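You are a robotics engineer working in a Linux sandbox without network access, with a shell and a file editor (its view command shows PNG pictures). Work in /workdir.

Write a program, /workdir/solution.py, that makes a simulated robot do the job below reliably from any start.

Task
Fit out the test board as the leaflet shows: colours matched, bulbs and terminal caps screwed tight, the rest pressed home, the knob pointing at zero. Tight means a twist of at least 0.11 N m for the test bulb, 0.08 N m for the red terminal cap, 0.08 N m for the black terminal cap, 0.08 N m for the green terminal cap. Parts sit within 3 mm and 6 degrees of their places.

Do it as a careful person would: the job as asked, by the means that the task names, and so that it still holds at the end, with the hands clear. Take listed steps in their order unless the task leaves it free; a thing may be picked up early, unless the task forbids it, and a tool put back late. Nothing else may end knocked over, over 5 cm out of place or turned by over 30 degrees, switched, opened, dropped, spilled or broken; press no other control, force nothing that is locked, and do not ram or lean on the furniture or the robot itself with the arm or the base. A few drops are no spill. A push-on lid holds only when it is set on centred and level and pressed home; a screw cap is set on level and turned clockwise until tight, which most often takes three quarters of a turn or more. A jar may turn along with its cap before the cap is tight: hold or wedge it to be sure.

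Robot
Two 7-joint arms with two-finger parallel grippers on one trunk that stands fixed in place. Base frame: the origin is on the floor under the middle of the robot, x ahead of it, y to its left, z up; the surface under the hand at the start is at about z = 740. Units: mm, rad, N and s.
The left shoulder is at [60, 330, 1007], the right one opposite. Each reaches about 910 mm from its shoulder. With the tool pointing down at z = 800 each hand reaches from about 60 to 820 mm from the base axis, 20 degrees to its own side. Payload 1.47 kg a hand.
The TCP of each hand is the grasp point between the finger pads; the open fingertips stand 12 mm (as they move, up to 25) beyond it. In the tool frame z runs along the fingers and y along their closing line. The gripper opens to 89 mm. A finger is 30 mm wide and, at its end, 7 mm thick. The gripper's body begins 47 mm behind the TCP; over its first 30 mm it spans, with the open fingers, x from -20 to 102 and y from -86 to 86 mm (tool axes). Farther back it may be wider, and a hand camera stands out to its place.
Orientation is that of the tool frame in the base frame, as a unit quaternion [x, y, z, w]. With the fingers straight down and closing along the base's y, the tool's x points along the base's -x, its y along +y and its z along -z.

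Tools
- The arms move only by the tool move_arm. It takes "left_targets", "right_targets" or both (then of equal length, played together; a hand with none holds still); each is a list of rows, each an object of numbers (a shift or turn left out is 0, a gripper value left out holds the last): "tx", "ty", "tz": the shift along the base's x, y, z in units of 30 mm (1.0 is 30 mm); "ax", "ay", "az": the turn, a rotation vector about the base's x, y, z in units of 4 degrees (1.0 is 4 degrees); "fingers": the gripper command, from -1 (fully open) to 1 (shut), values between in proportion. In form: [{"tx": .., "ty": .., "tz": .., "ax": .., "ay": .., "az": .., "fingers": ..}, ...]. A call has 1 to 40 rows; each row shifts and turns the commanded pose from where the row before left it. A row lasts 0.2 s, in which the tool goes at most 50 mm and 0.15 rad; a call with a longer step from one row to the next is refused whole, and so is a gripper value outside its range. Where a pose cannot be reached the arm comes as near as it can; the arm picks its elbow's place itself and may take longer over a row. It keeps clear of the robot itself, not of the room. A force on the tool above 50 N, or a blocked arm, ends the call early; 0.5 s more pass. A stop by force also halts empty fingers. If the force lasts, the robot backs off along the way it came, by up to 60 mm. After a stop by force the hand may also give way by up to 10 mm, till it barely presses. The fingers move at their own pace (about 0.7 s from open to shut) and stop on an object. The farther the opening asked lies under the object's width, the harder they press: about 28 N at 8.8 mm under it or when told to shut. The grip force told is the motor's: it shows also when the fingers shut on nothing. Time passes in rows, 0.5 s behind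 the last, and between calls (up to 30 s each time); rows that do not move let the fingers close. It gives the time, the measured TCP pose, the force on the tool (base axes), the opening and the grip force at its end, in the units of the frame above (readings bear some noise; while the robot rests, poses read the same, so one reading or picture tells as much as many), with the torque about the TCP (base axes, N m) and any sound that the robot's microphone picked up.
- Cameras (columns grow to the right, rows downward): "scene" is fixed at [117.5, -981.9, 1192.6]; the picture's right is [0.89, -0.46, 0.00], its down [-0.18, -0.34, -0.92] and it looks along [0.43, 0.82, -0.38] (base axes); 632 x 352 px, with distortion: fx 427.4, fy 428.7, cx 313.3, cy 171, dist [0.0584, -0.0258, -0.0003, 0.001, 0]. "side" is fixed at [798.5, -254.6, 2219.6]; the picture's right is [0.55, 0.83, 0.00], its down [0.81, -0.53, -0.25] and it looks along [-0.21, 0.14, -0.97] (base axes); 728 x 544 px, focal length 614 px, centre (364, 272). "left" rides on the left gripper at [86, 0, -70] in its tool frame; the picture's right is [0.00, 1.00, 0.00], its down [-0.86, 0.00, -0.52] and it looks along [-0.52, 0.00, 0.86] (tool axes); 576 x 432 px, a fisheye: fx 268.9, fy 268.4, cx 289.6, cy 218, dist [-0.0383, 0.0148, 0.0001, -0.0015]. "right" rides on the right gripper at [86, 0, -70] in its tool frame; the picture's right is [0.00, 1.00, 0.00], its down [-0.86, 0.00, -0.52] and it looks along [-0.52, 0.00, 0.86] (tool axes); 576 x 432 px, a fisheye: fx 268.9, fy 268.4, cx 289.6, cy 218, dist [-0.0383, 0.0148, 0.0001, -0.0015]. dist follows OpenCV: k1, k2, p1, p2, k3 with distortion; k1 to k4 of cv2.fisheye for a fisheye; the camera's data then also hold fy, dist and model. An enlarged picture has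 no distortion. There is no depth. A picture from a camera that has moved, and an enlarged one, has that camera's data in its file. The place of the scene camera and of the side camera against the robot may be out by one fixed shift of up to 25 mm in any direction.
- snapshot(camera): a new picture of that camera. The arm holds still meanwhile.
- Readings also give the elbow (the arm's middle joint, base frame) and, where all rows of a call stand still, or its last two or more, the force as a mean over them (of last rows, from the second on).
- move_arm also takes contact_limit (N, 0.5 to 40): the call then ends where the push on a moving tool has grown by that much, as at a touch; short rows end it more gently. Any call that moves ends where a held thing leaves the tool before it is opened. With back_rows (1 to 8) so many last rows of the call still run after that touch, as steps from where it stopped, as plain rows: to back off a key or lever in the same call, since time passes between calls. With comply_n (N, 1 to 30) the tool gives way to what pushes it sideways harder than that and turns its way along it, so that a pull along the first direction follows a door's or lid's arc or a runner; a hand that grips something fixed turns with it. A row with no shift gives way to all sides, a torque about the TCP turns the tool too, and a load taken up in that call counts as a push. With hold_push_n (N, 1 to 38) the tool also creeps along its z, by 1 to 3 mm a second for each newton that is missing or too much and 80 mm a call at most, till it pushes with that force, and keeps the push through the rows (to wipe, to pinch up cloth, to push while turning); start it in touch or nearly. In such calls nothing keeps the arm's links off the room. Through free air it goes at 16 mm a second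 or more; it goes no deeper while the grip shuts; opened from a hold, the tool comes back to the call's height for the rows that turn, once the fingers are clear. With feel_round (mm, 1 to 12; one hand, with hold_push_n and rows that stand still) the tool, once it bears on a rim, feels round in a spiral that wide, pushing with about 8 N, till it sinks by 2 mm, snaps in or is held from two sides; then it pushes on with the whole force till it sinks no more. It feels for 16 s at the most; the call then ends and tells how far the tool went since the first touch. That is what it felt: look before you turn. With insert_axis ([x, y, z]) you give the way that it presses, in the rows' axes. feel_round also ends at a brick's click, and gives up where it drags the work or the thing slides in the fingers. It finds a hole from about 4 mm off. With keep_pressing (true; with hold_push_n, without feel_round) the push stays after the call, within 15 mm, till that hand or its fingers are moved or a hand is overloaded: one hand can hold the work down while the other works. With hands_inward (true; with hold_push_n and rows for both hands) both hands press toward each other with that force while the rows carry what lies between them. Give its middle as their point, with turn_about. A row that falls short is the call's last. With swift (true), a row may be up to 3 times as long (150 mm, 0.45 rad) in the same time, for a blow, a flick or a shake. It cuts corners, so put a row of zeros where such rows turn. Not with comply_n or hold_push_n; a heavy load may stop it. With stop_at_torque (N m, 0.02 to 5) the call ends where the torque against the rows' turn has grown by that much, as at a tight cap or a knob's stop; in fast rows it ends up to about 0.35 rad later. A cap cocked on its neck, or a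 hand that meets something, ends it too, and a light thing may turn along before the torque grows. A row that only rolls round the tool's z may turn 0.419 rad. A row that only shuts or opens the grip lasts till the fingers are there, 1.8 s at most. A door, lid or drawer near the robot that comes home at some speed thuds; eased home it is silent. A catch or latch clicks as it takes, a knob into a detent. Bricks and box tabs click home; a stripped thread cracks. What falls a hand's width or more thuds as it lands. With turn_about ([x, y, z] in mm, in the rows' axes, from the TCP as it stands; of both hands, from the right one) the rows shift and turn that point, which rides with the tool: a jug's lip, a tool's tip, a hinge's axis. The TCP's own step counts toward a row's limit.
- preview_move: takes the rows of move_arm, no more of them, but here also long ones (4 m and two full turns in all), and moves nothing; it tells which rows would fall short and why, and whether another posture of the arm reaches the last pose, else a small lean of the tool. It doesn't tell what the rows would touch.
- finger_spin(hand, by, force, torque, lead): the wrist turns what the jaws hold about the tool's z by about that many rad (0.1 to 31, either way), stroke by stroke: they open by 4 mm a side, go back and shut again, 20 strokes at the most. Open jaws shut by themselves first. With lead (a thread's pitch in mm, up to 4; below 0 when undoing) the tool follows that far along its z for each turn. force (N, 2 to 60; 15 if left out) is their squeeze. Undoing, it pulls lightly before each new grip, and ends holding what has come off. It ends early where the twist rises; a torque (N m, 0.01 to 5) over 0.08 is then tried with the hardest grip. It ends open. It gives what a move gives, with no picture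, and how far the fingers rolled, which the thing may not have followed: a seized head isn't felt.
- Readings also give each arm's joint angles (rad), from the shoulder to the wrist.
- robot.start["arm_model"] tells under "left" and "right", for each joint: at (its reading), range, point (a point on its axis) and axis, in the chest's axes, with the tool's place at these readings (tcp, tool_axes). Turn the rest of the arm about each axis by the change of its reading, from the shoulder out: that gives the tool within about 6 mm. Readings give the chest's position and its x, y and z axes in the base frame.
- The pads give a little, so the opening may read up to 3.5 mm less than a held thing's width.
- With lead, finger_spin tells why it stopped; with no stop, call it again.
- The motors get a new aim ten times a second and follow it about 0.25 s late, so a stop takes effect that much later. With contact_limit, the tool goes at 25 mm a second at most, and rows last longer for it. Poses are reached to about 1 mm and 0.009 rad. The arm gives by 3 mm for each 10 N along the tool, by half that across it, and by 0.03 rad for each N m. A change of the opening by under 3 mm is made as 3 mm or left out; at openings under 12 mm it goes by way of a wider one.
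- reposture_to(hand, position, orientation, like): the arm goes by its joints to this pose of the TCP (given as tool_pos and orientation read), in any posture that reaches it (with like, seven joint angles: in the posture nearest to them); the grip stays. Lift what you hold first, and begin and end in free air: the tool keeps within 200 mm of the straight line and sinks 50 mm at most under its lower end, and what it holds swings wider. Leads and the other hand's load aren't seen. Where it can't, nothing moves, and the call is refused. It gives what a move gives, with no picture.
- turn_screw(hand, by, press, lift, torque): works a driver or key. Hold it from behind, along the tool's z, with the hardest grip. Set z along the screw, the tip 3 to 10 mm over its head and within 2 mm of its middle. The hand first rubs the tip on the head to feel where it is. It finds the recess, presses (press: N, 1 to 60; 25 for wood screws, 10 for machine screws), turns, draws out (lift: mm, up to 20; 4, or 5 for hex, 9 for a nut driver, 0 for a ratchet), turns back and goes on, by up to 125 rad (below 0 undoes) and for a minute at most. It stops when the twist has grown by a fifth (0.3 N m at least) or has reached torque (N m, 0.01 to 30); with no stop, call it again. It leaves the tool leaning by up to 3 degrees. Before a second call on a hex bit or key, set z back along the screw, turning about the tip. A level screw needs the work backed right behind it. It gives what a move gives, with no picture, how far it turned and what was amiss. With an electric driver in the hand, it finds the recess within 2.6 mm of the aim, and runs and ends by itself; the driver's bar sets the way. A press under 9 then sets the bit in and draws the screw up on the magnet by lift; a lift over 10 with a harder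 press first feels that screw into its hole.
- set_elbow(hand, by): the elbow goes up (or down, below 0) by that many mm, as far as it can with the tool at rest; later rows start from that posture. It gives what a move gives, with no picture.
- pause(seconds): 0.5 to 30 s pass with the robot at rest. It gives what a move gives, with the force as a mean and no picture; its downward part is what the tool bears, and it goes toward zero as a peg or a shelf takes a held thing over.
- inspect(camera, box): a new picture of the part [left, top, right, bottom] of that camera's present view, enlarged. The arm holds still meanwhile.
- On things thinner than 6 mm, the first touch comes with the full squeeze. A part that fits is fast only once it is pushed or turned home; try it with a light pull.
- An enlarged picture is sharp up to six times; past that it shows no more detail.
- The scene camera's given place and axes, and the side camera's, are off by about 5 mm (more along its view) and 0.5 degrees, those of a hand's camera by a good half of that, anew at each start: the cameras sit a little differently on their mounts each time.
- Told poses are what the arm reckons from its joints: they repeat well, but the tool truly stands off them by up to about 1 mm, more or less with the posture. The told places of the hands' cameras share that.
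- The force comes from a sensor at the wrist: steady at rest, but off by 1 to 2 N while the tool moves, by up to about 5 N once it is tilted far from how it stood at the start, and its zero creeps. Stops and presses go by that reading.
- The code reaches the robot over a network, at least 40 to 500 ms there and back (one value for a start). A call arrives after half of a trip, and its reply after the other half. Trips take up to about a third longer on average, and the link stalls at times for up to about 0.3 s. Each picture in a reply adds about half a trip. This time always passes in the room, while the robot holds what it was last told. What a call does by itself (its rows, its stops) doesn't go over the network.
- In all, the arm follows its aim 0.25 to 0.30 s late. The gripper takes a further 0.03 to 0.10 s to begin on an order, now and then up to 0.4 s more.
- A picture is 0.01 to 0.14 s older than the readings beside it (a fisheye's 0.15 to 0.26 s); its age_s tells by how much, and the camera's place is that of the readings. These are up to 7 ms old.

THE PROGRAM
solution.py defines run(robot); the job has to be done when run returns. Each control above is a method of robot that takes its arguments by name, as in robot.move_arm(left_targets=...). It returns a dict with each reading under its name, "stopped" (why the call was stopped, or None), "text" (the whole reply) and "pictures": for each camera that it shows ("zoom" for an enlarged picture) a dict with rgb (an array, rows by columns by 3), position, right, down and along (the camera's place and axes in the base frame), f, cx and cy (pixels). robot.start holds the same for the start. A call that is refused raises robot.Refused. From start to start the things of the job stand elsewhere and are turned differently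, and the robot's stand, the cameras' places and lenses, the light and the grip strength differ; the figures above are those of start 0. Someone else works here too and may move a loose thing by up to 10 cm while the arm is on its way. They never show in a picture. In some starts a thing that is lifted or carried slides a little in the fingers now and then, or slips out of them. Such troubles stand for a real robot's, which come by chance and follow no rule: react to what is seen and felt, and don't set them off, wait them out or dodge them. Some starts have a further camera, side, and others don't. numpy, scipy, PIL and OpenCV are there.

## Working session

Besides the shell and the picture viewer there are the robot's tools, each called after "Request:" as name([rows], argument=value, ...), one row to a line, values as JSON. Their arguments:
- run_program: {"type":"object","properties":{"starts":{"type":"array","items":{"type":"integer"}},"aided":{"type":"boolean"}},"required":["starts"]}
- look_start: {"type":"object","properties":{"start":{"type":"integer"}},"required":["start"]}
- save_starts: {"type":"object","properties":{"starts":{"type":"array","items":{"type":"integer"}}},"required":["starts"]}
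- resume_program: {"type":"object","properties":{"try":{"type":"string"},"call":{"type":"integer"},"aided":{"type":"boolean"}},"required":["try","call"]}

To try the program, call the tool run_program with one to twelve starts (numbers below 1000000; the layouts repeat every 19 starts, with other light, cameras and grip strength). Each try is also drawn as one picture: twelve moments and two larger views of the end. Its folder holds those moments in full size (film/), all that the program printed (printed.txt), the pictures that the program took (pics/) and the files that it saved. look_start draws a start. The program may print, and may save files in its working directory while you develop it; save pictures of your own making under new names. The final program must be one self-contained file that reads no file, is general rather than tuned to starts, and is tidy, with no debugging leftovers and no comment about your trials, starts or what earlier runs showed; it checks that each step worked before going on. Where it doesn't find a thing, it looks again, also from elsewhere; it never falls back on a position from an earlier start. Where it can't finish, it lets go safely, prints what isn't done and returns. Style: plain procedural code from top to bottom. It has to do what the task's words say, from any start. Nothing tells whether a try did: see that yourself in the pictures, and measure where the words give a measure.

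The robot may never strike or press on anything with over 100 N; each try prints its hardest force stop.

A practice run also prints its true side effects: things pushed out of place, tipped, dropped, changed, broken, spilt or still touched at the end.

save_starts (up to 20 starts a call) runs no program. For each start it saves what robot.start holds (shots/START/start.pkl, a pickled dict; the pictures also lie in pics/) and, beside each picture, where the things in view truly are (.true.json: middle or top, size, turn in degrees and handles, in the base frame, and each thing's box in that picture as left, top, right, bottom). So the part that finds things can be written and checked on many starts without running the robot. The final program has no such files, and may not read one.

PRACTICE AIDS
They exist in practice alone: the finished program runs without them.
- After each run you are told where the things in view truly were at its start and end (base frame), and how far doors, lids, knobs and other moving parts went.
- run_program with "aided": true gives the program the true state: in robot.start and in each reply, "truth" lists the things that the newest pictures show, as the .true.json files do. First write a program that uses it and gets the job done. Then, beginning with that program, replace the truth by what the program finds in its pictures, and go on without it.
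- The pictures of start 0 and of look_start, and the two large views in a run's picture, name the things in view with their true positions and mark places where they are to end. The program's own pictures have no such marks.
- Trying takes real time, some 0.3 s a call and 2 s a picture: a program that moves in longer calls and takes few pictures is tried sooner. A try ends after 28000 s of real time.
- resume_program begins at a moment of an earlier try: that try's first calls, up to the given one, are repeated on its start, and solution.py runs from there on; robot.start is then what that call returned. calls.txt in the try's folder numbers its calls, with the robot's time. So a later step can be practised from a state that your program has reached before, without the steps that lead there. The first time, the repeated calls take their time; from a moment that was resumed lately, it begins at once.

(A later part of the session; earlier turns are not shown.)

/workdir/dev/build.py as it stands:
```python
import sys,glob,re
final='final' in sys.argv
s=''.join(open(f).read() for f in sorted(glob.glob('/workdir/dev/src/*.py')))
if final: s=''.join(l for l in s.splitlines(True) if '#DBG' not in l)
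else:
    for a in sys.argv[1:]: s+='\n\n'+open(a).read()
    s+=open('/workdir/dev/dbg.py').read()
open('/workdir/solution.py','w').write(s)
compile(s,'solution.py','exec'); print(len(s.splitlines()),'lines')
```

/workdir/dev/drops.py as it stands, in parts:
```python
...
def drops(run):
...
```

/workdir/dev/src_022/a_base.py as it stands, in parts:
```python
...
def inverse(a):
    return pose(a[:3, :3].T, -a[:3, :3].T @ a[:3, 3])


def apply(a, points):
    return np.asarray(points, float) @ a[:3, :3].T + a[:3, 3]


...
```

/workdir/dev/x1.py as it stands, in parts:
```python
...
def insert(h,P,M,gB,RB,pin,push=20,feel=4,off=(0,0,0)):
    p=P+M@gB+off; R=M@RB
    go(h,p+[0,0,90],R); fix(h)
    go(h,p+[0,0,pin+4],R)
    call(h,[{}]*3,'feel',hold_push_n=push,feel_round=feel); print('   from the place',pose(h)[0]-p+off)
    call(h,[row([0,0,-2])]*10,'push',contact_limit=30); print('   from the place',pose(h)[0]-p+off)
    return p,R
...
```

```bash
cd /workdir; cat dev/src/i_work.py
```

```text
# ---------------------------------------------------------------- keeping track of the parts

def missing_kinds():
    return [kind for kind in KINDS
            for _ in range(sum(k is kind for k, _ in STEPS) - sum(part.kind is kind for part in world.parts))]


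def forget(part):
    world.parts = [other for other in world.parts if other is not part]
    world.held = {hand: None if held is part else held for hand, held in world.held.items()}
    redraw()


def lose(part, spot, why):
    """Gives up what is known of a part; the surroundings of the spot will be looked at next."""
    forget(part)
    world.to_look_at.append(np.r_[spot[:2], world.table])
    raise Setback("the " + part.kind.name + " " + why)


def take_stock(views):
    """Brings the list of loose parts up to date with new views."""
    views = [view for view in views if view is not None]
    for part in loose_parts():
        showing = views_of([view for view in views if shows(view, middle(part), part.kind.radius)], middle(part), 0)
        if len(showing) > 1:
            place, fit = settle(part, showing)
            log("  stock", part.kind.name, middle(part), part.fit, fit, apart(place, part.pose))  #DBG
            if fit < 0.7 * min(part.fit, 1):
                forget(part)
    world.parts += detect(views, missing_kinds(), world.parts)
    redraw()


def look_round(spot):
    take_stock([look(spot, 190, 330, lean - Z) for lean in (0.25 * Y, -0.25 * Y, -0.25 * X)])


def survey_again():
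    world.survey_due, views = False, survey()
    map_fixtures(views)
    take_stock(views)


# ---------------------------------------------------------------- picking up and laying down

def withdraw(hand, vector):
    """Moves a hand straight out of a tight spot. After a push the arm may need to be told twice."""
    goal = shift(vector) @ tool(hand)
    if straight(hand, goal, 15) is None and not close(tool(hand), goal, 4, 5):
        straight(hand, goal, 15)


def shuts_on(hand, width):
    return -4.5 < set_fingers(hand, 0) - width < 2.5


def take(hand, part, own, grip_pose, use):
    """Notes that a hand, meant to be at grip_pose, has shut on a part whose pose was own; the pads centre it."""
    off = apply(inverse(tool(hand)), grip_pose[:3, 3]) * [1, 0, 1]
    part.grip[hand] = shift(off) @ inverse(grip_pose) @ own
    part.pose, part.use, part.width = None, use, opening(hand)
    world.held[hand] = part
    redraw()


def check_held(hand):
    part = world.held[hand]
    if opening(hand) < min(part.width - 6, 5):
        lose(part, tool(hand)[:3, 3], "slipped out of the fingers")


def check_grip(hand, cameras):
    """Measures how a part sits in a hand with the cameras of these hands. One alone only tells of a clear slide."""
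    part, place, both = world.held[hand], tool(hand), len(cameras) > 1
    kind, grip = part.kind, part.grip[hand]
    views = [photo(camera, apply(place @ grip, kind.middle), kind.radius + 12) for camera in cameras]
    check_held(hand)
    points, sights = apply(grip, kind.points), [(view, place) for view in views]
    pinched = points[(np.abs(points[:, 0]) < 15) & (points[:, 2] < tip(part.width))]
    downward = unit(-place[2, :3] * [1, 0, 1] + 0.01 * Z)
    axes = frame(np.cross(Y, downward), downward, pinched.mean(0) * [1, 0, 1] if len(pinched) else tip(part.width) * Z)
    measured, fit = refine(kind, grip, sights, axes, (2 if both else 0.4, 0.5, 2.5, 0.7, 3, 0.7))
    if fit < 0.9:
        wider = refine(kind, grip, sights, axes, (5 if both else 1, 0.5, 6, 1, 12, 1))
        measured, fit = wider if wider[1] > fit + 0.08 else (measured, fit)
    if both and kind.family == "capacitor":
        measured = inverse(place) @ find_pins(kind, place @ measured, views, np.inf if part.use == "side" else 7)
    change = apply(measured, kind.bottom * Z) - apply(grip, kind.bottom * Z)
    slid = np.linalg.norm(change) > 2 or measured[:3, 2] @ grip[:3, 2] < np.cos(np.radians(6))
    log("  grip", kind.name, hand, len(cameras), "fit", fit, "foot moved", change, "turned", np.degrees(twist(grip, measured)), "SLID" * bool(slid))  #DBG
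    event("grip", kind=kind.name, views=[v.number for v in views], before=tool(hand) @ grip, pose=tool(hand) @ measured, fit=fit)  #DBG
    if fit > 0.5 and (both or slid):
        part.grip[hand] = measured
        if measured[:3, 2] @ grip[:3, 2] < 0:
            part.use = "carry"
            raise Setback("the " + kind.name + " is held the wrong way round")
    if kind is KNOB and part.use == "axial":
        part.grip[hand] = inverse(place) @ aim_pointer(place @ part.grip[hand], views[0])


def recognise(part, view):
    """Checks in a close view that a part lies where it was, and corrects its pose."""
    place, fit = settle(part, [view])
    log("  hover", part.kind.name, "fit", part.fit, fit, "moved", apply(place, part.kind.middle) - middle(part), np.degrees(twist(part.pose, place)))  #DBG
    event("hover", kind=part.kind.name, views=[view.number], before=part.pose, pose=place, fit=fit)  #DBG
    if fit < 0.55:
        lose(part, middle(part), "is not where it was")
    part.pose = aim_pointer(place, view) if part.kind is KNOB else place


def pick_up(grasp):
    part, hand, planned = grasp.part, grasp.hand, squared(grasp.part)
    log("PICK", part.kind.name, hand, grasp.use, middle(part), "cost", float(grasp.cost), "z", (planned @ grasp.tool)[:3, 2], "w", float(grasp.width), float(grasp.gap))  #DBG
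    redraw()
    travel(hand, planned @ grasp.tool @ shift(-STANDOFF * Z), grasp.gap)
    recognise(part, photo(hand, middle(part), part.kind.radius + 20))
    place = part.pose @ facing(part.kind, part.pose, planned[:3, 0]) @ grasp.tool
    redraw([part])
    room = finger_room(place, grasp.width)
    if not close(place, planned @ grasp.tool, *((1.5, 2.5) if room is None else (15, 15))):
        raise Setback("the " + part.kind.name + " has to be taken otherwise")
    gap = grasp.gap if room is None else room[1]
    if abs(gap - opening(hand)) > 2:
        set_fingers(hand, gap)
    if approach(hand, place, place[:3, 2]) > 2.5 or not shuts_on(hand, grasp.width):
        world.failed_grasps.append(place)
        set_fingers(hand, gap)
        withdraw(hand, -STANDOFF * place[:3, 2])
        lose(part, middle(part), "could not be gripped")
    take(hand, part, part.pose, place, grasp.use)
    withdraw(hand, 60 * Z)
    check_held(hand)


def drag(grasp):
    """Presses lightly on a part with the shut fingertips and slides it over the table."""
    part, hand = grasp.part, grasp.hand
    log("DRAG", part.kind.name, hand, middle(part), grasp.way, grasp.place[:3, 2])  #DBG
    redraw()
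    travel(hand, shift(STANDOFF * Z) @ grasp.place, 0)
    if 1 < approach(hand, shift(-5 * Z) @ grasp.place, -Z, limit=3, slowly=9) < 9:
        follow(hand, between(tool(hand), shift(grasp.way) @ tool(hand), 2.5), hold_push_n=4)
    withdraw(hand, STANDOFF * Z)
    lose(part, middle(part), "had to be dragged free")


def let_go(hand, gap, own):
    """Opens a hand; its part then has the given pose."""
    world.held[hand].pose, world.held[hand] = own, None
    set_fingers(hand, gap)
    redraw()


def put_down(hand):
    """Lays a hand's part on the bare table, where it is easy to take again."""
    part = world.held[hand]
    check_grip(hand, [hand])
    own = None if part.setbacks > 4 else better_place(part.kind, hand, part.grip[hand], part.width, tool(hand)[:3, 3])
    if own is None:
        own = any_place(part.kind, hand, part.grip[hand], tool(hand)[:3, 3])
    log("PUT", part.kind.name, hand, own[:3, 3], "z", (own @ inverse(part.grip[hand]))[:3, 2])  #DBG
    travel(hand, shift(55 * Z) @ own @ inverse(part.grip[hand]))
    check_grip(hand, [hand])
    lowest = apply(tool(hand) @ part.grip[hand], part.kind.corners)[:, 2].min()
    place = shift((world.table - lowest - 2) * Z) @ tool(hand)
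    # A part that has swivelled in the fingers touches early, but gives way at a second touch.
    down = any(approach(hand, place, -Z, limit=4, slowly=7) < 10 for _ in range(4))
    check_held(hand)
    if not down:
        withdraw(hand, 50 * Z)
        world.to_look_at.append(np.r_[apply(own, part.kind.middle)[:2], world.table])
        raise Setback("something is in the way of the " + part.kind.name)
    let_go(hand, part.width + 16, own)
    withdraw(hand, 20 * Z - 40 * place[:3, 2])


# ---------------------------------------------------------------- from hand to hand

MEETING = np.array([430.0, 0, 915])


def presented(giver):
    """A held part's pose in its hand, rolled so that its x points where the hand that holds it sideways is."""
    part = world.held[giver]
    return part.grip[giver] @ facing(part.kind, part.grip[giver], -Z if part.use == "side" else X)


def receiving(giver):
    """The tool pose and opening with which the other hand takes a part, clear of the giver's fingers."""
    part, own = world.held[giver], presented(giver)
    pads = apply(inverse(own), pad_points(round(part.width)))
    taken = pads[np.abs(pads[:, 0]) < 18, 2]
    if part.use == "side":
        tips = shift(taken.max(initial=part.kind.hold - 2.5) * Z + 2.5 * Z) @ FROM_ABOVE
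    else:
        tips = shift(taken.min(initial=part.kind.shank + 2.5) * Z - 17.5 * Z) @ SIDEWAYS @ shift(4.4 * Z)
    grip, width = gripped(part.kind, tips)
    return tool(giver) @ own @ inverse(grip), width


def present(giver):
    """Brings both hands together, at right angles, and measures the grip with both cameras."""
    side = SIDE[giver if world.held[giver].use == "side" else OTHER[giver]]
    travel(giver, frame([0, side, 1], [0, -side, 1], MEETING) @ inverse(presented(giver)))
    check_held(giver)
    place, width = receiving(giver)
    travel(OTHER[giver], place @ shift(-80 * Z), max(width + 18, 40))
    check_grip(giver, [giver, OTHER[giver]])
    world.held[giver].shown = True


def hand_over(giver):
    """Passes a part from a hand that holds it sideways to one that takes it from the top, or back."""
    part, taker = world.held[giver], OTHER[giver]
    log("PASS", part.kind.name, giver, part.use)  #DBG
    present(giver)
    place, width = receiving(giver)
    own, given_width = tool(giver) @ part.grip[giver], part.width
    if width < 8 or approach(taker, place, place[:3, 2]) > 2.5 or not shuts_on(taker, width):
        set_fingers(taker, width + 18)
        withdraw(taker, -80 * place[:3, 2])
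        raise Setback("the " + part.kind.name + " could not be passed on")
    take(taker, part, own, place, "axial" if part.use == "side" else "side")
    let_go(giver, given_width + 20, None)
    withdraw(giver, -70 * tool(giver)[:3, 2])
    check_grip(taker, [taker, giver])


# ---------------------------------------------------------------- setting parts in

PITCH = {"bulb": 3.6, "cap": 1.0}
TWIST = {"bulb": 0.15, "cap": 0.12}
LEAST_ROLL = 12.0  # rad; a thread that gets tight sooner is cocked
HEIGHT_DOUBT = 4.0  # by which a height felt with an arm may be out
PUSH = {"fuse": 24, "capacitor": 24, "link": 12, "knob": 8, "lens": 6, "bulb": 5, "cap": 5}  # with the part in the grip
GIVE_UP, GIVE_OUT = 0.85, 0.27  # mm by which an arm gives for each newton that it bears


def height_over(hand, seat):
    return (tool(hand) @ world.held[hand].grip[hand] - seat)[2, 3]


def force_on(hand):
    return np.array(world.readings[hand + "_ft_force"])


def nudge(hand, vector, **options):
    row = dict(zip(("tx", "ty", "tz"), (np.asarray(vector) / 30).tolist()))
    call("move_arm", **{hand + "_targets": [row, {}, {}]}, **options)


def snapped():
    """Whether something has snapped in, and has not popped out again."""
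    return [sound for sound in world.sounds if sound in ("snap", "pop")][-1:] == ["snap"]


def sink(hand, goal, force, pinned=False):
    """Pushes a hand down step by step till it is as low as a point, bears with this force or something snaps.

    The hand keeps over the point till it first bears, and from then on gives way sideways, unless it is pinned.
    """
    zero, aim = force_on(hand), tool(hand)[:3, 3]
    inward = unit((SHOULDER[hand] - goal) * [1, 1, 0])
    push, lean, guided, world.sounds = 0 * Z, 0.0, False, []
    for _ in range(24):
        bearing, miss = pinned or push[2] > 1.5, goal - tool(hand)[:3, 3]
        guided = not pinned and (guided or bearing)
        stride = min(4 if bearing else 2.5, GIVE_UP * (force + 2 - push[2]))
        more_lean = bearing * GIVE_OUT * (push[2] + stride / GIVE_UP) - lean
        aside = more_lean * inward + (0.2 * push * bearing + 0.7 * miss * (not guided)) * [1, 1, 0]
        if push[2] < 26:
            nudge(hand, aside - stride * Z)
        else:
            nudge(hand, aside, hold_push_n=min(push[2] + 8, 38))
        aim, lean, push = aim + aside - stride * Z, lean + more_lean, force_on(hand) - zero
        log("     sink", float(stride), tool(hand)[:3, 3] - goal, "F", push, world.sounds)  #DBG
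        if push[2] > force or tool(hand)[2, 3] < goal[2] or snapped():
            break
    nudge(hand, np.clip(tool(hand)[:3, 3] - aim, -15, 42))
    log("     eased", tool(hand)[:3, 3] - goal, "F", force_on(hand) - zero, world.sounds)  #DBG


def lead_in(hand, seat):
    """Sets a held part into its seat, feeling for the way if it must. Gives whether it sits there."""
    part = world.held[hand]
    kind, place = part.kind, seat @ inverse(part.grip[hand])
    well_in = kind.rim - (4 if kind.family in PITCH else 2.5)
    if approach(hand, shift((kind.rim + 3) * Z) @ place, -Z) > 5:
        return False
    log("  over", (tool(hand) - place)[:3, 3])  #DBG
    sink(hand, place[:3, 3] - 2.5 * Z, min(PUSH[kind.family], 12))
    if not snapped() and height_over(hand, seat) > (kind.rim - 1 if kind.family == "capacitor" else well_in):
        nudge(hand, 0 * Z, hold_push_n=10, feel_round=3 if kind.small or part.setbacks else 2, insert_axis=[0, 0, -1])
        log("  felt", (tool(hand) - place)[:3, 3], world.sounds)  #DBG
    if not snapped() and PUSH[kind.family] > 12 and height_over(hand, seat) < kind.rim - 0.6:
        sink(hand, np.r_[tool(hand)[:2, 3], place[2, 3] - 2.5], PUSH[kind.family])
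    if snapped():
        return True
    check_grip(hand, [hand])
    height = height_over(hand, seat)
    log("  sits", float(height), apart(tool(hand) @ part.grip[hand], shift(height * Z) @ seat))  #DBG
    return height < well_in and close(tool(hand) @ part.grip[hand], shift(height * Z) @ seat, 4.5, 4 if kind is KNOB else 8)


def touch_top(hand, kind, seat):
    """Feels for a part's top with the shut fingertips. Gives by how much it stands higher than when it is home."""
    on_top = frame(tool(hand)[:3, 0], -Z, seat[:3, 3] + (kind.top + tip(0) + 0.4) * Z)
    straight(hand, shift((kind.rim + 6) * Z) @ on_top, 15)
    set_fingers(hand, 0)
    approach(hand, shift(-7 * Z) @ on_top, -Z, limit=4, slowly=kind.rim + 8)
    log("  touch at", float((tool(hand) - on_top)[2, 3]), world.sounds)  #DBG
    return (tool(hand) - on_top)[2, 3]


def press_home(hand, kind, seat):
    """Presses a part home unless it has snapped in already. Gives whether it is fast, and its height."""
    height = touch_top(hand, kind, seat)
    home = tool(hand)[:3, 3] - height * Z
    if not snapped() and height > -HEIGHT_DOUBT:
        sink(hand, home - HEIGHT_DOUBT * Z, 37.2, pinned=True)
    return snapped(), tool(hand)[2, 3] - home[2]


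def screw_tight(hand, kind, seat):
    """Screws a part down, and off again unless it gets tight after all its turns. Gives whether it is, and its height."""
    gap, rolled, tight = opening(hand), 0.0, False
    for _ in range(3):
        if not tight:
            text = call("finger_spin", hand=hand, by=22, force=15, torque=TWIST[kind.family], lead=PITCH[kind.family])["text"]
            rolled += sum(map(float, re.findall(r"fingers rolled: (-?[\d.]+)", text)))
            tight = "rose to the torque" in text
    fast = tight and rolled > LEAST_ROLL
    if not fast:
        call("finger_spin", hand=hand, by=-min(rolled + 4, 25), force=15, torque=0.3, lead=-PITCH[kind.family])
        set_fingers(hand, gap)
    return fast, touch_top(hand, kind, seat)


def turn_to_zero(hand, seat):
    """Turns the knob till its pointer is seen to stand at zero. Gives whether it does."""
    for _ in range(8):
        set_fingers(hand, 50)
        error = twist(aim_pointer(seat, photo(hand, apply(seat, KNOB.middle), KNOB.radius + 12)), seat)[2]
        log("  pointer off", float(np.degrees(error)))  #DBG
        if abs(error) < np.radians(3.5):
            return True
        place = frame(tool(hand)[:3, 0], -Z, apply(seat, (KNOB.hold + tip(32)) * Z))
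        approach(hand, place, -Z)
        set_fingers(hand, 0)
        follow(hand, between(tool(hand), tool(hand) @ turn(Z, -np.degrees(error)), 5), stop_at_torque=0.2)
        set_fingers(hand, 50)
        withdraw(hand, 50 * Z)
    return False


def set_in(hand):
    """Brings a part held from the top to its seat and makes it fast there."""
    part = world.held[hand]
    kind = part.kind
    way = seating(kind, hand, part.grip[hand], part.width)
    if way is None:
        part.setbacks += 2
        raise Setback("the " + kind.name + " cannot be set in as it is held")
    seat = way[1]
    log("SET", kind.name, hand, seat[:3, 3], "cost", float(way[0]))  #DBG
    travel(hand, shift(45 * Z) @ seat @ inverse(part.grip[hand]))
    check_grip(hand, [hand])
    room = finger_room(seat @ inverse(part.grip[hand]), part.width)
    gap = part.width + 8 if room is None else room[1]
    if not lead_in(hand, seat):
        withdraw(hand, 45 * Z)
        part.shown = False
        raise Setback("the " + kind.name + " did not go in")
    on_axis = frame(tool(hand)[:3, 0], -Z, [*(tool(hand) @ part.grip[hand])[:2, 3], tool(hand)[2, 3]])
    let_go(hand, gap, seat)
    if kind.family in PITCH:
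        straight(hand, on_axis, 3)
    fast, height = (screw_tight if kind.family in PITCH else press_home)(hand, kind, seat)
    withdraw(hand, 40 * Z)
    if height < -HEIGHT_DOUBT:
        lose(part, seat[:3, 3], "is not in its seat")
    part.done = fast and height < HEIGHT_DOUBT
    if not part.done:
        part.pose = shift(height * Z) @ seat
        part.setbacks += 1
        raise Setback("the " + kind.name + " is not fast in its seat")
    if kind is KNOB and not turn_to_zero(hand, seat):
        world.not_done.append("the knob's pointer")
    set_fingers(hand, 60)  #DBG
    view = photo(hand, middle(part), part.kind.radius + 15)  #DBG
    place, fit = refine(part.kind, seat, [(view, np.eye(4))], seat, (0.5, 0.5, 3, 1, 1, 2))  #DBG
    place = aim_pointer(place, view) if part.kind is KNOB else place  #DBG
    log("  seated", part.kind.name, fit, (place - seat)[:3, 3], np.degrees(twist(seat, place)))  #DBG
    event("seated", kind=part.kind.name, views=[view.number], before=seat, pose=place, fit=fit)  #DBG


# ---------------------------------------------------------------- the job

def holding_hand():
    return next((hand for hand in HANDS if world.held[hand] is not None), None)


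def fetch(kind):
    """Picks up a part of this kind, or clears the way for that."""
    grasp = choose_grasp(kind)
    if grasp is None:
        part = loose_parts(kind)[0]
        lose(part, middle(part), "cannot be reached")
    grasp.part.shown = False
    (drag if grasp.use == "drag" else pick_up)(grasp)


def advance(kind):
    """Takes the next step toward having a part of this kind in its seat. Gives whether it is there."""
    hand = holding_hand()
    if hand is not None:
        part = world.held[hand]
        check_held(hand)
        unwanted = part.kind is not kind or part.use == "carry" or part.setbacks > 2
        if unwanted and (part.use != "axial" or part.kind.small or part.setbacks > 4):
            put_down(hand)
            part.setbacks = 0
        elif unwanted or part.use == "side":
            hand_over(hand)
        elif not part.shown and (part.kind.family == "capacitor" or part.setbacks > 0):
            present(hand)
        else:
            set_in(hand)
            return True
    elif world.to_look_at:
        look_round(world.to_look_at.pop())
    elif world.survey_due or not loose_parts(kind):
        survey_again()
    else:
        fetch(kind)
    return False


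def make_safe():
    """Takes the next step toward laying down any capacitor that stands on its pins, where it may topple
    or work a rack out of place. Gives whether none stands."""
    standing = [part for part in loose_parts() if part.kind.family == "capacitor" and part.pose[2, 2] > 0.7]
    if holding_hand() or world.to_look_at:
        return advance(None)
    if standing:
        world.survey_due = True
        fetch(standing[0].kind)
    return not standing


def persist(step, *arguments):
    """Takes steps toward an aim until it is reached or too much has gone wrong. Gives whether it is reached."""
    setbacks, last_survey = 0, world.surveys + 4
    for _ in range(80):
        try:
            if step(*arguments):
                return True
        except Setback as setback:
            print("Setback:", setback)
            log("SETBACK", setback)  #DBG
            setbacks += 1
            world.survey_due |= setbacks % 4 == 0
            if holding_hand():
                world.held[holding_hand()].setbacks += 1
        if setbacks > 14 or world.surveys >= last_survey:
            break
    return False


def hands_clear():
    """Lays down whatever is still held and takes both hands away from the table."""
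    for hand in HANDS * 3:
        try:
            if world.held[hand] is not None:
                put_down(hand)
            rest(hand)
        except Setback as setback:
            print("Setback:", setback)
            if world.held[hand] is not None:
                world.held[hand].setbacks = 9


def run(robot):
    begin(robot)
    try:
        take_stock(get_bearings())
    except Setback as setback:
        print("Nothing is done:", setback)
        return
    world.survey_due = bool(missing_kinds())
    persist(make_safe)
    while world.steps:
        if not persist(advance, world.steps[0][0]):
            world.not_done.append(world.steps[0][0].name)
        world.steps.pop(0)
    hands_clear()
    print("Not done: " + ", ".join(world.not_done) if world.not_done else "The board is fitted out.")
```

```bash
cd /workdir; cat dev/dbg.py dev/drops.py dev/evaldet.py dev/dry.py dev/dryall.sh dev/lg.sh; ls runs
```

```text
import pickle, traceback, time, os
np.set_printoptions(precision=2, suppress=True, linewidth=200)
DBG = SimpleNamespace(file=None, views=[], calls=0, events=[])


def log(*words):
    if DBG.file is None:
        DBG.file = open("log.txt" if os.path.basename(os.getcwd()) != "workdir" else "/tmp/log.txt", "w", buffering=1)
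    t = getattr(world, "readings", {}).get("time", 0)
    print(f"[{DBG.calls} {t:.0f}]", *[f"{w:.2f}" if isinstance(w, float) else w for w in words], file=DBG.file)


def record(name, arguments, reply):
    DBG.calls += 1
    extra = " | ".join(l for l in reply["text"].split("\n") if not l.startswith(("left_", "right_", "chest", "time", "left joints", "right joints", "stops so far")))
    if name != "inspect" and (extra.strip() or name not in ("move_arm", "reposture_to") or len(arguments) > 1 and name == "move_arm"):
        hand = arguments.get("hand") or ("left" if "left_targets" in arguments else "right")
        log("   >", name, hand, {k: v for k, v in arguments.items() if "targets" not in k and k not in ("hand", "like", "position", "orientation", "insert_axis")}, tool(hand)[:3, 3], "F", reply.get(hand + "_ft_force"),
            "w", opening(hand), extra.replace("; the commanded pose now lies on the row's line, as far along as the tool got", "")[:260])


def record_view(view):
    view.call = DBG.calls
    view.number = len(DBG.views)
    DBG.views.append(SimpleNamespace(**{k: v for k, v in vars(view).items() if k != "rgb"}))


def event(name, **data):
    with open("events.pkl" if os.path.basename(os.getcwd()) != "workdir" else "/tmp/events.pkl", "ab") as f:
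        pickle.dump(dict(name=name, call=DBG.calls, **data), f)


job = run


def run(robot):
    try:
        job(robot)
    except Exception:
        log(traceback.format_exc())
        print(traceback.format_exc()[-600:])
    pickle.dump(dict(views=DBG.views, mount=world.mount, mount_error=world.mount_error), open("views.pkl", "wb"))
    print("cpu", round(time.process_time()))
import sys; sys.path.insert(0,'/workdir/dev')
from ev import *
NAME={'test bulb':'bulb','fuse carrier':'fuse','shorting link':'link','regulator knob':'knob'}
def drops(run):
    get=setup(run); out=[]
    for e in events(run):
        if e['name']=='drop':
            e['V']=[get(k) for k in e['views']]; e['run']=run
            c=[np.array(t['centre']) for t in e['truth'] if NAME.get(t['name'],t['name'])==e['kind']]
            c=[p for p in c if not any(n==e['kind'] and np.linalg.norm(S.apply(P,K[n].middle)-p)<8 for n,P in e['known'])]
            e['true']=c[0] if c else None; e['cast']=dict(W.cast); e['me']=W.mount_error; out.append(e)
    return out
def crop(v,c,r,size):
    u=S.project(v,c); k=size/(2*r*v.f/S.apply(S.inverse(S.eye(v)),c)[2])
    return cv2.warpAffine(v.rgb,np.array([[k,0,size/2-k*u[0]],[0,k,size/2-k*u[1]]]),(size,size),flags=cv2.INTER_CUBIC)
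if __name__=='__main__':
    ims=[]
    for n in (0,3,8,16):
        for e in drops(f'runs/024_start{n}'):
            c=e['true'] if e['true'] is not None else e['spot']
            ims.append(label(crop(e['V'][0],c,K[e['kind']].radius*1.6 if e['true'] is not None else 90,170),f"{n} {e['call']} {e['kind']} {'' if e['true'] is None else round(c[2])}"))
    mont(ims,10,'pics/a.png')
import sys; sys.path.insert(0,'/workdir/dev')
from data import *
import time,re
for run in sys.argv[1:]:
    n=int(run.split('start')[-1])
    V=scene(run)[:24]; t=time.time()
    P=S.detect(V,[k for k,_ in S.STEPS],[])
    c=compare(P,n); e=np.array([d for _,d in c])
    print(n,len(P),round(time.time()-t),'median',np.median(e,0).round(1),'bad',[(a,b.round(1).tolist()) for a,b in c if np.abs(b).max()>2],'minfit',[(p.kind.name,round(p.fit,2)) for p in P if p.fit<.7],flush=True)
    pickle.dump(dict(parts=[(p.kind.name,p.pose) for p in P],world={k:getattr(W,k) for k in('board','table','fixtures','racks','clutter','table_top','cast','mount','mount_error')}),open(f'/workdir/dev/scene{n%19}.pkl','wb'))
    mont([draw(S.views_of(V,S.middle(p),p.kind.radius,1)[0],p.kind,p.pose,110) for p in sorted(P,key=lambda p:[k.name for k in S.KINDS].index(p.kind.name))],18,f'/workdir/pics/det{n%19}.png')
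"""dry run of the whole job on saved scenes with a kinematic robot and perfect perception"""
import sys; sys.path.insert(0,'/workdir/dev')
from topview import *
from fake import Fake
import time
class F(Fake):
    verbose=False
    def move_arm(s,**k):
        r=super().move_arm(**k); r['text']=''
        if 'feel_round' in k:
            h=[h for h in S.HANDS if h+'_targets' in k][0]; s.put(h,S.shift(-(W.held[h].kind.entry+2)*S.Z)@s.pose(h)); r['text']='heard: snap'
        elif 'hold_push_n' in k: r['text']=''
        return r
    def finger_spin(s,hand,**k): s.r=dict(s.r,text='rose to the torque'); s.n+=1; return s.r
def shuts_on(h,w): W.robot.r[h+'_width']=w; W.readings=W.robot.r; return True
S.shuts_on=shuts_on
S.refine=lambda kind,place,*a:(place,1.0)
S.aim_pointer=lambda p,v:p
S.press_home=S.screw_tight=lambda *a:(True,0); S.turn_to_zero=lambda *a:True; S.find_pins=lambda k,p,*a:p; S.map_fixtures=lambda v:None
_drag=S.drag
def drag(g):
    g.part.pose=S.shift(g.way)@g.part.pose; _drag(g)
S.drag=drag
def sink(h,goal,*a): S.nudge(h,goal+2.5*S.Z-S.tool(h)[:3,3]); W.sounds=["snap"]
S.sink=sink
S.event=lambda *a,**k:None
for n in map(int,sys.argv[1:]):
    S.DBG.file=open(f'/tmp/dry{n}.txt','w',buffering=1)
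    robot=F(n); S.begin(robot); load_scene(n); t=time.time(); truth_parts=list(W.parts)
    def stock(v):
        for p in truth_parts:
            if not any(p is q for q in W.parts) and p.pose is not None: W.parts.append(p)
        S.redraw()
    S.take_stock=stock
    for p in W.parts: p.fit=1.0
    bad=[]; S.persist(S.make_safe)
    while W.steps:
        if not S.persist(S.advance,W.steps[0][0]): bad.append(W.steps[0][0].name)
        W.steps.pop(0)
    for h in S.HANDS: S.rest(h)
    print(n,'calls',robot.n,'time',round(robot.r['time']),'cpu',round(time.time()-t),bad,flush=True)
cd /workdir; export OMP_NUM_THREADS=1
python3 dev/dry.py 0 2 4 6 8 10 12 14 16 18 > /tmp/d1.txt 2>&1 &
python3 dev/dry.py 1 3 5 7 9 11 13 15 17 > /tmp/d2.txt 2>&1
wait; cat /tmp/d1.txt /tmp/d2.txt | uniq -c | cut -c1-160
#!/bin/bash
grep -vE "swing|maybe|leaning|found|stock|true_up" $1/log.txt | sed -e 's/stopped in row [0-9]* ([a-z]* hand): //; s/the force on the tool changed by as much as was asked/TOUCH/; s/; the commanded pose is now the measured one//; s/it sank and bears again, or is held from two sides/SANK/; s/the [a-z]* tool went since the first touch/went/; s/> move_arm//; s/.contact_limit.: /cl/; s/.hold_push_n.: /push/; s/.feel_round.: /feel/; s/stops so far: [0-9]*, the hardest at [0-9]* N//; s/  */ /g' | cut -c1-200
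002_start1
003_start0
004_start0
005_start0
006_start0
006_start1
006_start22
007_start0
008_start0
009_start0
010_start0
011_start14
011_start3
011_start4
012_start0
012_start1
012_start2
012_start3
012_start4
012_start5
012_start6
012_start7
012_start8
012_start9
013_start10
013_start11
013_start12
013_start13
013_start14
013_start15
013_start16
013_start17
013_start18
013_start4
013_start8
014_start0
014_start3
014_start5
015_start0
015_start2
015_start5
016_start20
016_start23
016_start25
016_start26
016_start28
016_start29
016_start31
016_start33
017_start28
018_start29
019_start33
020_start29
021_start9
022_start45
022_start47
022_start50
022_start52
022_start55
022_start56
023_start0
023_start11
023_start16
023_start3
023_start5
023_start8
024_start0
024_start11
024_start16
024_start3
024_start8
```

```bash
cd /workdir; cat dev/ev.py dev/data.py dev/topview.py dev/e5.py; sed -n 1,60p dev/fake.py
```

```text
import sys; sys.path.insert(0,'/workdir/dev')
from data import *
K={k.name:k for k in S.KINDS}
def events(run):
    out=[]
    with open(run+'/events.pkl','rb') as f:
        while True:
            try: out.append(pickle.load(f))
            except EOFError: return out
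def setup(run):
    V=load(run); files=sorted(glob.glob(run+'/pics/*_zoom.png'),key=lambda f:int(f.split('/')[-1].split('_')[0]))
    def get(k):
        V[k].rgb=cv2.imread(files[k])[:,:,::-1].copy(); return V[k]
    me=W.mount_error; W.cast={}; S.balance_colours([get(k) for k in range(24)]); W.mount_error=me
    return get
def label(im,t): cv2.putText(im,t,(2,11),0,0.38,(255,255,0),1,cv2.LINE_AA); return im
if __name__=='__main__':
    run,size,cols=sys.argv[1],int(sys.argv[2]),int(sys.argv[3]); get=setup(run); calls=[int(a) for a in sys.argv[4:]]
    ims=[label(draw(get(k),K[e['kind']],e['pose'],size),f"{e['call']} {e['name']} {e['fit']:.2f}") for e in events(run) if e['call'] in calls for k in e['views']]
    mont(ims,cols,'/workdir/pics/a.png')
import sys,pickle,glob,json,cv2,numpy as np
sys.path.insert(0,'/workdir'); sys.path.insert(0,'/workdir/dev')
import solution as S
from mont import mont
W=S.world
def load(run):
    d=pickle.load(open(run+'/views.pkl','rb')); W.mount=d['mount']; W.mount_error={h:m.copy() for h,m in d['mount_error'].items()}; W.table=740.
    for k,v in enumerate(d['views']): v.number=k
    return d['views']
def pix(run,v):
    v.rgb=cv2.imread(sorted(glob.glob(run+'/pics/*_zoom.png'),key=lambda f:int(f.split('/')[-1].split('_')[0]))[v.number])[:,:,::-1].copy(); return v
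def views(run): return [pix(run,v) for v in load(run)]
def truth(n):
    best=[]
    for f in glob.glob(f'/workdir/shots/{n%19}/pics/*.true.json'):
        for o in json.load(open(f))['things']:
            if not any(o['name']==b['name'] and o['centre']==b['centre'] for b in best): best.append(o)
    return best
def draw(v,kind,place,size=200,pad=1.25):
    c=S.apply(place,kind.middle); u=S.project(v,c); r=kind.radius*pad*v.f/S.apply(S.inverse(S.eye(v)),c)[2]; k=size/(2*r)
    im=cv2.warpAffine(v.rgb,np.array([[k,0,size/2-k*u[0]],[0,k,size/2-k*u[1]]]),(size,size),flags=cv2.INTER_CUBIC)
    ch,rim=S.visible_edges(kind,place,v)
    for p,b in zip((S.project(v,S.apply(place,kind.edges.points[ch]))-u)*k+size/2,rim): cv2.circle(im,(int(p[0]*8),int(p[1]*8)),5,(0,255,255) if b else (255,0,255),-1,cv2.LINE_AA,3)
    return im
def scene(run):
    V=views(run); W.cast={}; W.parts=[]; W.held=dict.fromkeys(S.HANDS); W.mount_error={h:np.eye(4) for h in S.HANDS}
    S.balance_colours(V[:24]); S.find_board(V[:24]); ok=S.true_up(V[:32]); S.map_fixtures(V[:24]); return V
def compare(parts,n):
    out=[]
    for o in truth(n):
        name={'test bulb':'bulb','fuse carrier':'fuse','shorting link':'link','regulator knob':'knob'}.get(o['name'],o['name'])
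        d=[S.middle(p)-o['centre'] for p in parts if p.kind.name==name]
        d=min(d,key=np.linalg.norm) if d else np.ones(3)*99
        out.append((name,d))
    return out
import sys; sys.path.insert(0,'/workdir/dev')
from data import *
RUN={n:(f'runs/013_start{n}' if n in(4,8) or n>9 else f'runs/012_start{n}') for n in range(19)}
def load_scene(n):
    d=pickle.load(open(f'/workdir/dev/scene{n}.pkl','rb'))
    for k,v in d['world'].items(): setattr(W,k,v)
    K={k.name:k for k in S.KINDS}
    W.parts=[S.SimpleNamespace(kind=K[a],pose=p,grip={},done=False,setbacks=0) for a,p in d['parts']]; W.held=dict.fromkeys(S.HANDS); W.steps=list(S.STEPS); W.failed_grasps=[]; W.to_look_at=[]; S.redraw()
def top(n,step=1.3):
    V=views(RUN[n])[:24]; load_scene(n); corner=np.array([190.,-680]); shape=(int(760/step),int(1360/step))
    best=np.full(shape,1e9); im=np.zeros(shape+(3,),np.uint8); g=np.moveaxis(np.indices(shape),0,-1)*step+corner
    for v in V:
        a=S.overhead(v,v.rgb,corner,shape,step,748); d=np.linalg.norm(g-S.eye(v)[:2,3],axis=-1); d[~np.isfinite(a[...,0])]=1e9
        m=d<best; im[m]=a[m]; best[m]=d[m]
    for p in W.parts:
        c=(S.middle(p)[:2]-corner)/step; cv2.circle(im,(int(c[1]),int(c[0])),int(p.kind.radius/step+3),(0,255,255),1)
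    return im[::-1,::-1]
if __name__=='__main__':
    mont([top(int(n)) for n in sys.argv[1:]],2,'/workdir/pics/a.png')
def run(robot):
    begin(robot)
    take_stock(get_bearings())
    rng = np.random.default_rng(int(abs(world.board[0, 3] * 1000)))
    order = [KNOB, *LENSES, *CAPS] + [KINDS[k] for k in rng.permutation(7)]
    for kind in order:
        try:
            if not loose_parts(kind):
                continue
            grasp = choose_grasp(kind)
            if grasp is None or grasp.use == "drag":
                continue
            pick_up(grasp)
            hand, part = grasp.hand, grasp.part
            on_board = rng.random() < (0.4 if part.kind.small else 0.75)
            for _ in range(30):
                if on_board:
                    spot = apply(world.board, [rng.uniform(-80, 80), rng.uniform(-160, 160), 0])
                else:
                    spot = np.r_[rng.uniform(420, 700), rng.uniform(-450, 450), world.table]
                    if heights(40)[cells(spot)] > world.table + 41 or not footprint(world.table_top + 0)[cells(spot * [1, 1.25, 1])]:
                        continue
                place = frame(spot - SHOULDER[hand], -Z, spot + rng.uniform(85, 120) * Z) @ turn(heading(rng.uniform(0, 360)), rng.uniform(10, 65))
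                q = posture(hand, place)
                if q is not None and fits(hand, place, q, outline(hand), ROOMY):
                    break
            travel(hand, place)
            world.sounds = []
            set_fingers(hand, 80)
            forget(part)
            views = [v for v in (look(spot * [1, 1, 0] + world.table * Z, 190, 330, lean - Z) for lean in (0.25 * Y, -0.25 * Y, -0.25 * X)) if v is not None]
            log("DROP", part.kind.name, spot, on_board, world.sounds)
            event("drop", kind=part.kind.name, views=[v.number for v in views], spot=spot, known=[(p.kind.name, p.pose) for p in world.parts],
                  truth=world.readings.get("truth"), board=world.board, table=world.table, table_top=world.table_top, clutter=world.clutter, racks=world.racks)
        except Setback as setback:
            log("SETBACK", setback)
            for hand in HANDS:
                if world.held[hand] is not None:
                    set_fingers(hand, 80)
                    forget(world.held[hand])
"""kinematic stand-in robot for dry runs"""
import pickle,numpy as np,sys
sys.path.insert(0,'/workdir')
import solution as S
from scipy.spatial.transform import Rotation
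class Fake:
    class Refused(Exception): pass
    def __init__(s,n):
        s.start=pickle.load(open(f'/workdir/shots/{n}/start.pkl','rb')); s.r={k:v for k,v in s.start.items() if k!='pictures'}; s.r['text']=''; s.r['stopped']=None; s.n=0
    def pose(s,h): return S.pose(Rotation.from_quat(s.r[h+'_orientation']).as_matrix(),s.r[h+'_tool_pos'])
    def put(s,h,T):
        q=S.posture(h,T,np.array(s.r[h+'_joint angles']))
        if q is None: print('fake: unreachable',h,T[:3,3]); return
        s.r[h+'_tool_pos']=T[:3,3].copy(); s.r[h+'_orientation']=Rotation.from_matrix(T[:3,:3]).as_quat(); s.r[h+'_joint angles']=q
    def move_arm(s,**k):
        s.r=dict(s.r); s.n+=1
        for h in S.HANDS:
            for row in k.get(h+'_targets',[]):
                d=np.array([row.get(a,0) for a in('tx','ty','tz')])*30; w=np.radians([4*row.get(a,0) for a in('ax','ay','az')])
                assert np.linalg.norm(d)<=50 and np.linalg.norm(w)<=.15,(d,w)
                T=s.pose(h)
                if d.any() or w.any(): s.put(h,S.pose(Rotation.from_rotvec(w).as_matrix()@T[:3,:3],T[:3,3]+d))
                if 'fingers' in row: s.r[h+'_width']=(1-row['fingers'])*44.5
                s.r['time']+=.2
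        s.r['time']+=.8
        return s.r
    def reposture_to(s,hand,position,orientation,like):
        s.r=dict(s.r); s.n+=1; s.r[hand+'_tool_pos']=np.array(position); s.r[hand+'_orientation']=np.array(orientation); s.r[hand+'_joint angles']=np.array(like); s.r['time']+=3.5
        return s.r
    def set_elbow(s,hand,by): s.r=dict(s.r); s.put(hand,s.pose(hand)); return s.r
    def inspect(s,camera,box):
        c=s.pose(camera)@S.world.mount[camera]
        if s.verbose: print(camera,box,c[:3,3].round(),s.pose(camera)[:3,2].round(2),round(s.r['time']))
        return dict(s.r,pictures={'zoom':dict(rgb=None,f=500,cx=288,cy=288,position=c[:3,3],right=c[:3,0],along=c[:3,2])})
    verbose=True
if __name__=='__main__':
    S.run(Fake(int(sys.argv[1]))); print(open('/tmp/log.txt').read())
```

View /workdir/start0/pics/000_side.png

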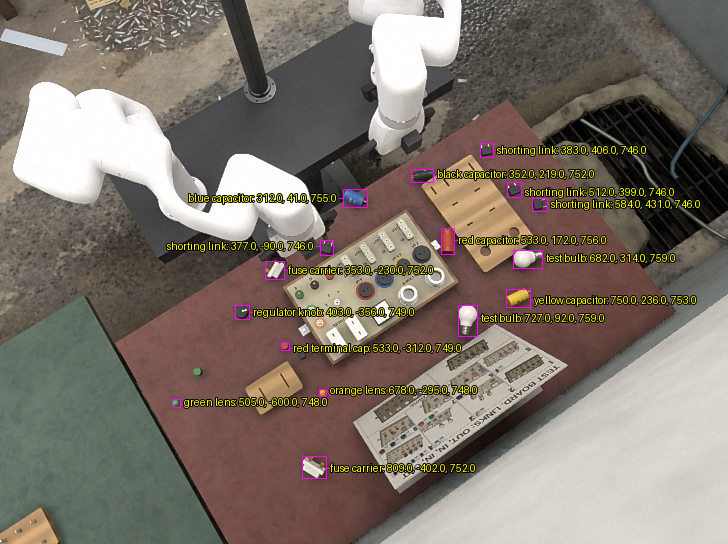

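```bash
cd /workdir; export OMP_NUM_THREADS=1; python3 dev/build.py; python3 dev/drops.py; python3 - <<'E'
import sys; sys.path.insert(0,'dev')
from drops import *
for n in (0,3,8,16):
    for e in drops(f'runs/024_start{n}'):
        print(n,e['call'],e['kind'],None if e['true'] is None else (e['true']).round(0), 'spot',e['spot'].round(0), None if e['true'] is None else S.apply(S.inverse(e['board']),e['true']).round(0),len(e['V']))
E
```

```text
2109 lines
0 92 orange lens [ 421. -340.  748.] spot [ 498. -442.  740.] [-103. -286.  -24.] 3
0 107 green lens [ 425. -271.  748.] spot [ 461. -288.  740.] [-100. -217.  -24.] 3
0 122 red terminal cap [ 502. -506.  749.] spot [ 470. -308.  740.] [ -22. -452.  -23.] 3
0 137 black terminal cap None spot [ 502. -325.  740.] None 3
0 159 fuse [493.  89. 790.] spot [514.  66. 772.] [-32. 143.  18.] 3
0 176 blue capacitor [210. -59.  61.] spot [448. -57. 772.] [-315.   -5. -711.] 3
0 192 bulb [ 512. -167.  791.] spot [ 489. -168.  772.] [ -13. -113.   19.] 3
0 217 red capacitor [562.  81. 790.] spot [546.  73. 772.] [ 37. 135.  18.] 3
0 233 link None spot [482.  95. 772.] None 3
0 251 black capacitor None spot [604. -84. 772.] None 3
3 84 knob [ 740. -389.  749.] spot [ 689. -361.  740.] [ 215. -284.  -23.] 3
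3 99 orange lens [622. 105. 748.] spot [559.  14. 772.] [ 97. 210. -24.] 3
3 114 green lens [416. -63. 780.] spot [459. -17. 772.] [-109.   42.    8.] 3
3 140 black terminal cap None spot [ 682. -277.  740.] None 3
3 157 green terminal cap None spot [451.  34. 772.] None 3
3 172 blue capacitor [ 464. -101.  787.] spot [ 459. -102.  772.] [-61.   4.  15.] 3
3 189 link [526.  21. 789.] spot [521. -27. 772.] [  1. 126.  17.] 3
3 204 black capacitor [499. -34. 784.] spot [451. -18. 772.] [-26.  71.  12.] 3
3 221 red capacitor [ 554. -162.  788.] spot [ 485. -115.  772.] [ 29. -57.  16.] 3
3 236 fuse [440. 123. 758.] spot [531.  32. 772.] [-85. 228. -14.] 3
3 254 yellow capacitor [ 659. -194.  753.] spot [ 575. -161.  772.] [134. -89. -19.] 3
3 269 bulb [640. 399. 759.] spot [661. 386. 740.] [115. 504. -13.] 3
8 87 knob None spot [ 560. -205.  740.] None 3
8 112 green lens None spot [595. -62. 772.] None 3
8 135 black terminal cap None spot [584. -75. 772.] None 3
8 154 green terminal cap None spot [ 507. -298.  740.] None 3
8 171 black capacitor None spot [507.  31. 772.] None 3
8 192 link None spot [ 551. -359.  740.] None 3
8 209 bulb None spot [541. 109. 772.] None 3
8 224 fuse None spot [526. -40. 772.] None 3
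8 240 red capacitor None spot [598. 107. 772.] None 3
8 255 yellow capacitor None spot [603.  18. 772.] None 3
8 270 blue capacitor None spot [599. 150. 772.] None 3
16 91 orange lens [709. 123. 748.] spot [660.  22. 740.] [234. 128. -24.] 3
16 106 green lens [ 845. -453.  748.] spot [ 673. -404.  740.] [ 371. -448.  -24.] 3
16 132 black terminal cap None spot [ 438. -279.  740.] None 3
16 147 green terminal cap None spot [ 469. -403.  740.] None 3
16 163 fuse [475.  24. 804.] spot [543.  26. 772.] [ 0. 29. 32.] 3
16 181 red capacitor [691. 342. 756.] spot [675. 413. 740.] [216. 347. -16.] 3
16 197 black capacitor [486. -79. 785.] spot [510. -88. 772.] [ 11. -74.  13.] 3
16 212 link None spot [478.  10. 772.] None 3
16 231 yellow capacitor None spot [ 456. -268.  740.] None 3
16 246 blue capacitor None spot [660. 415. 740.] None 3
```

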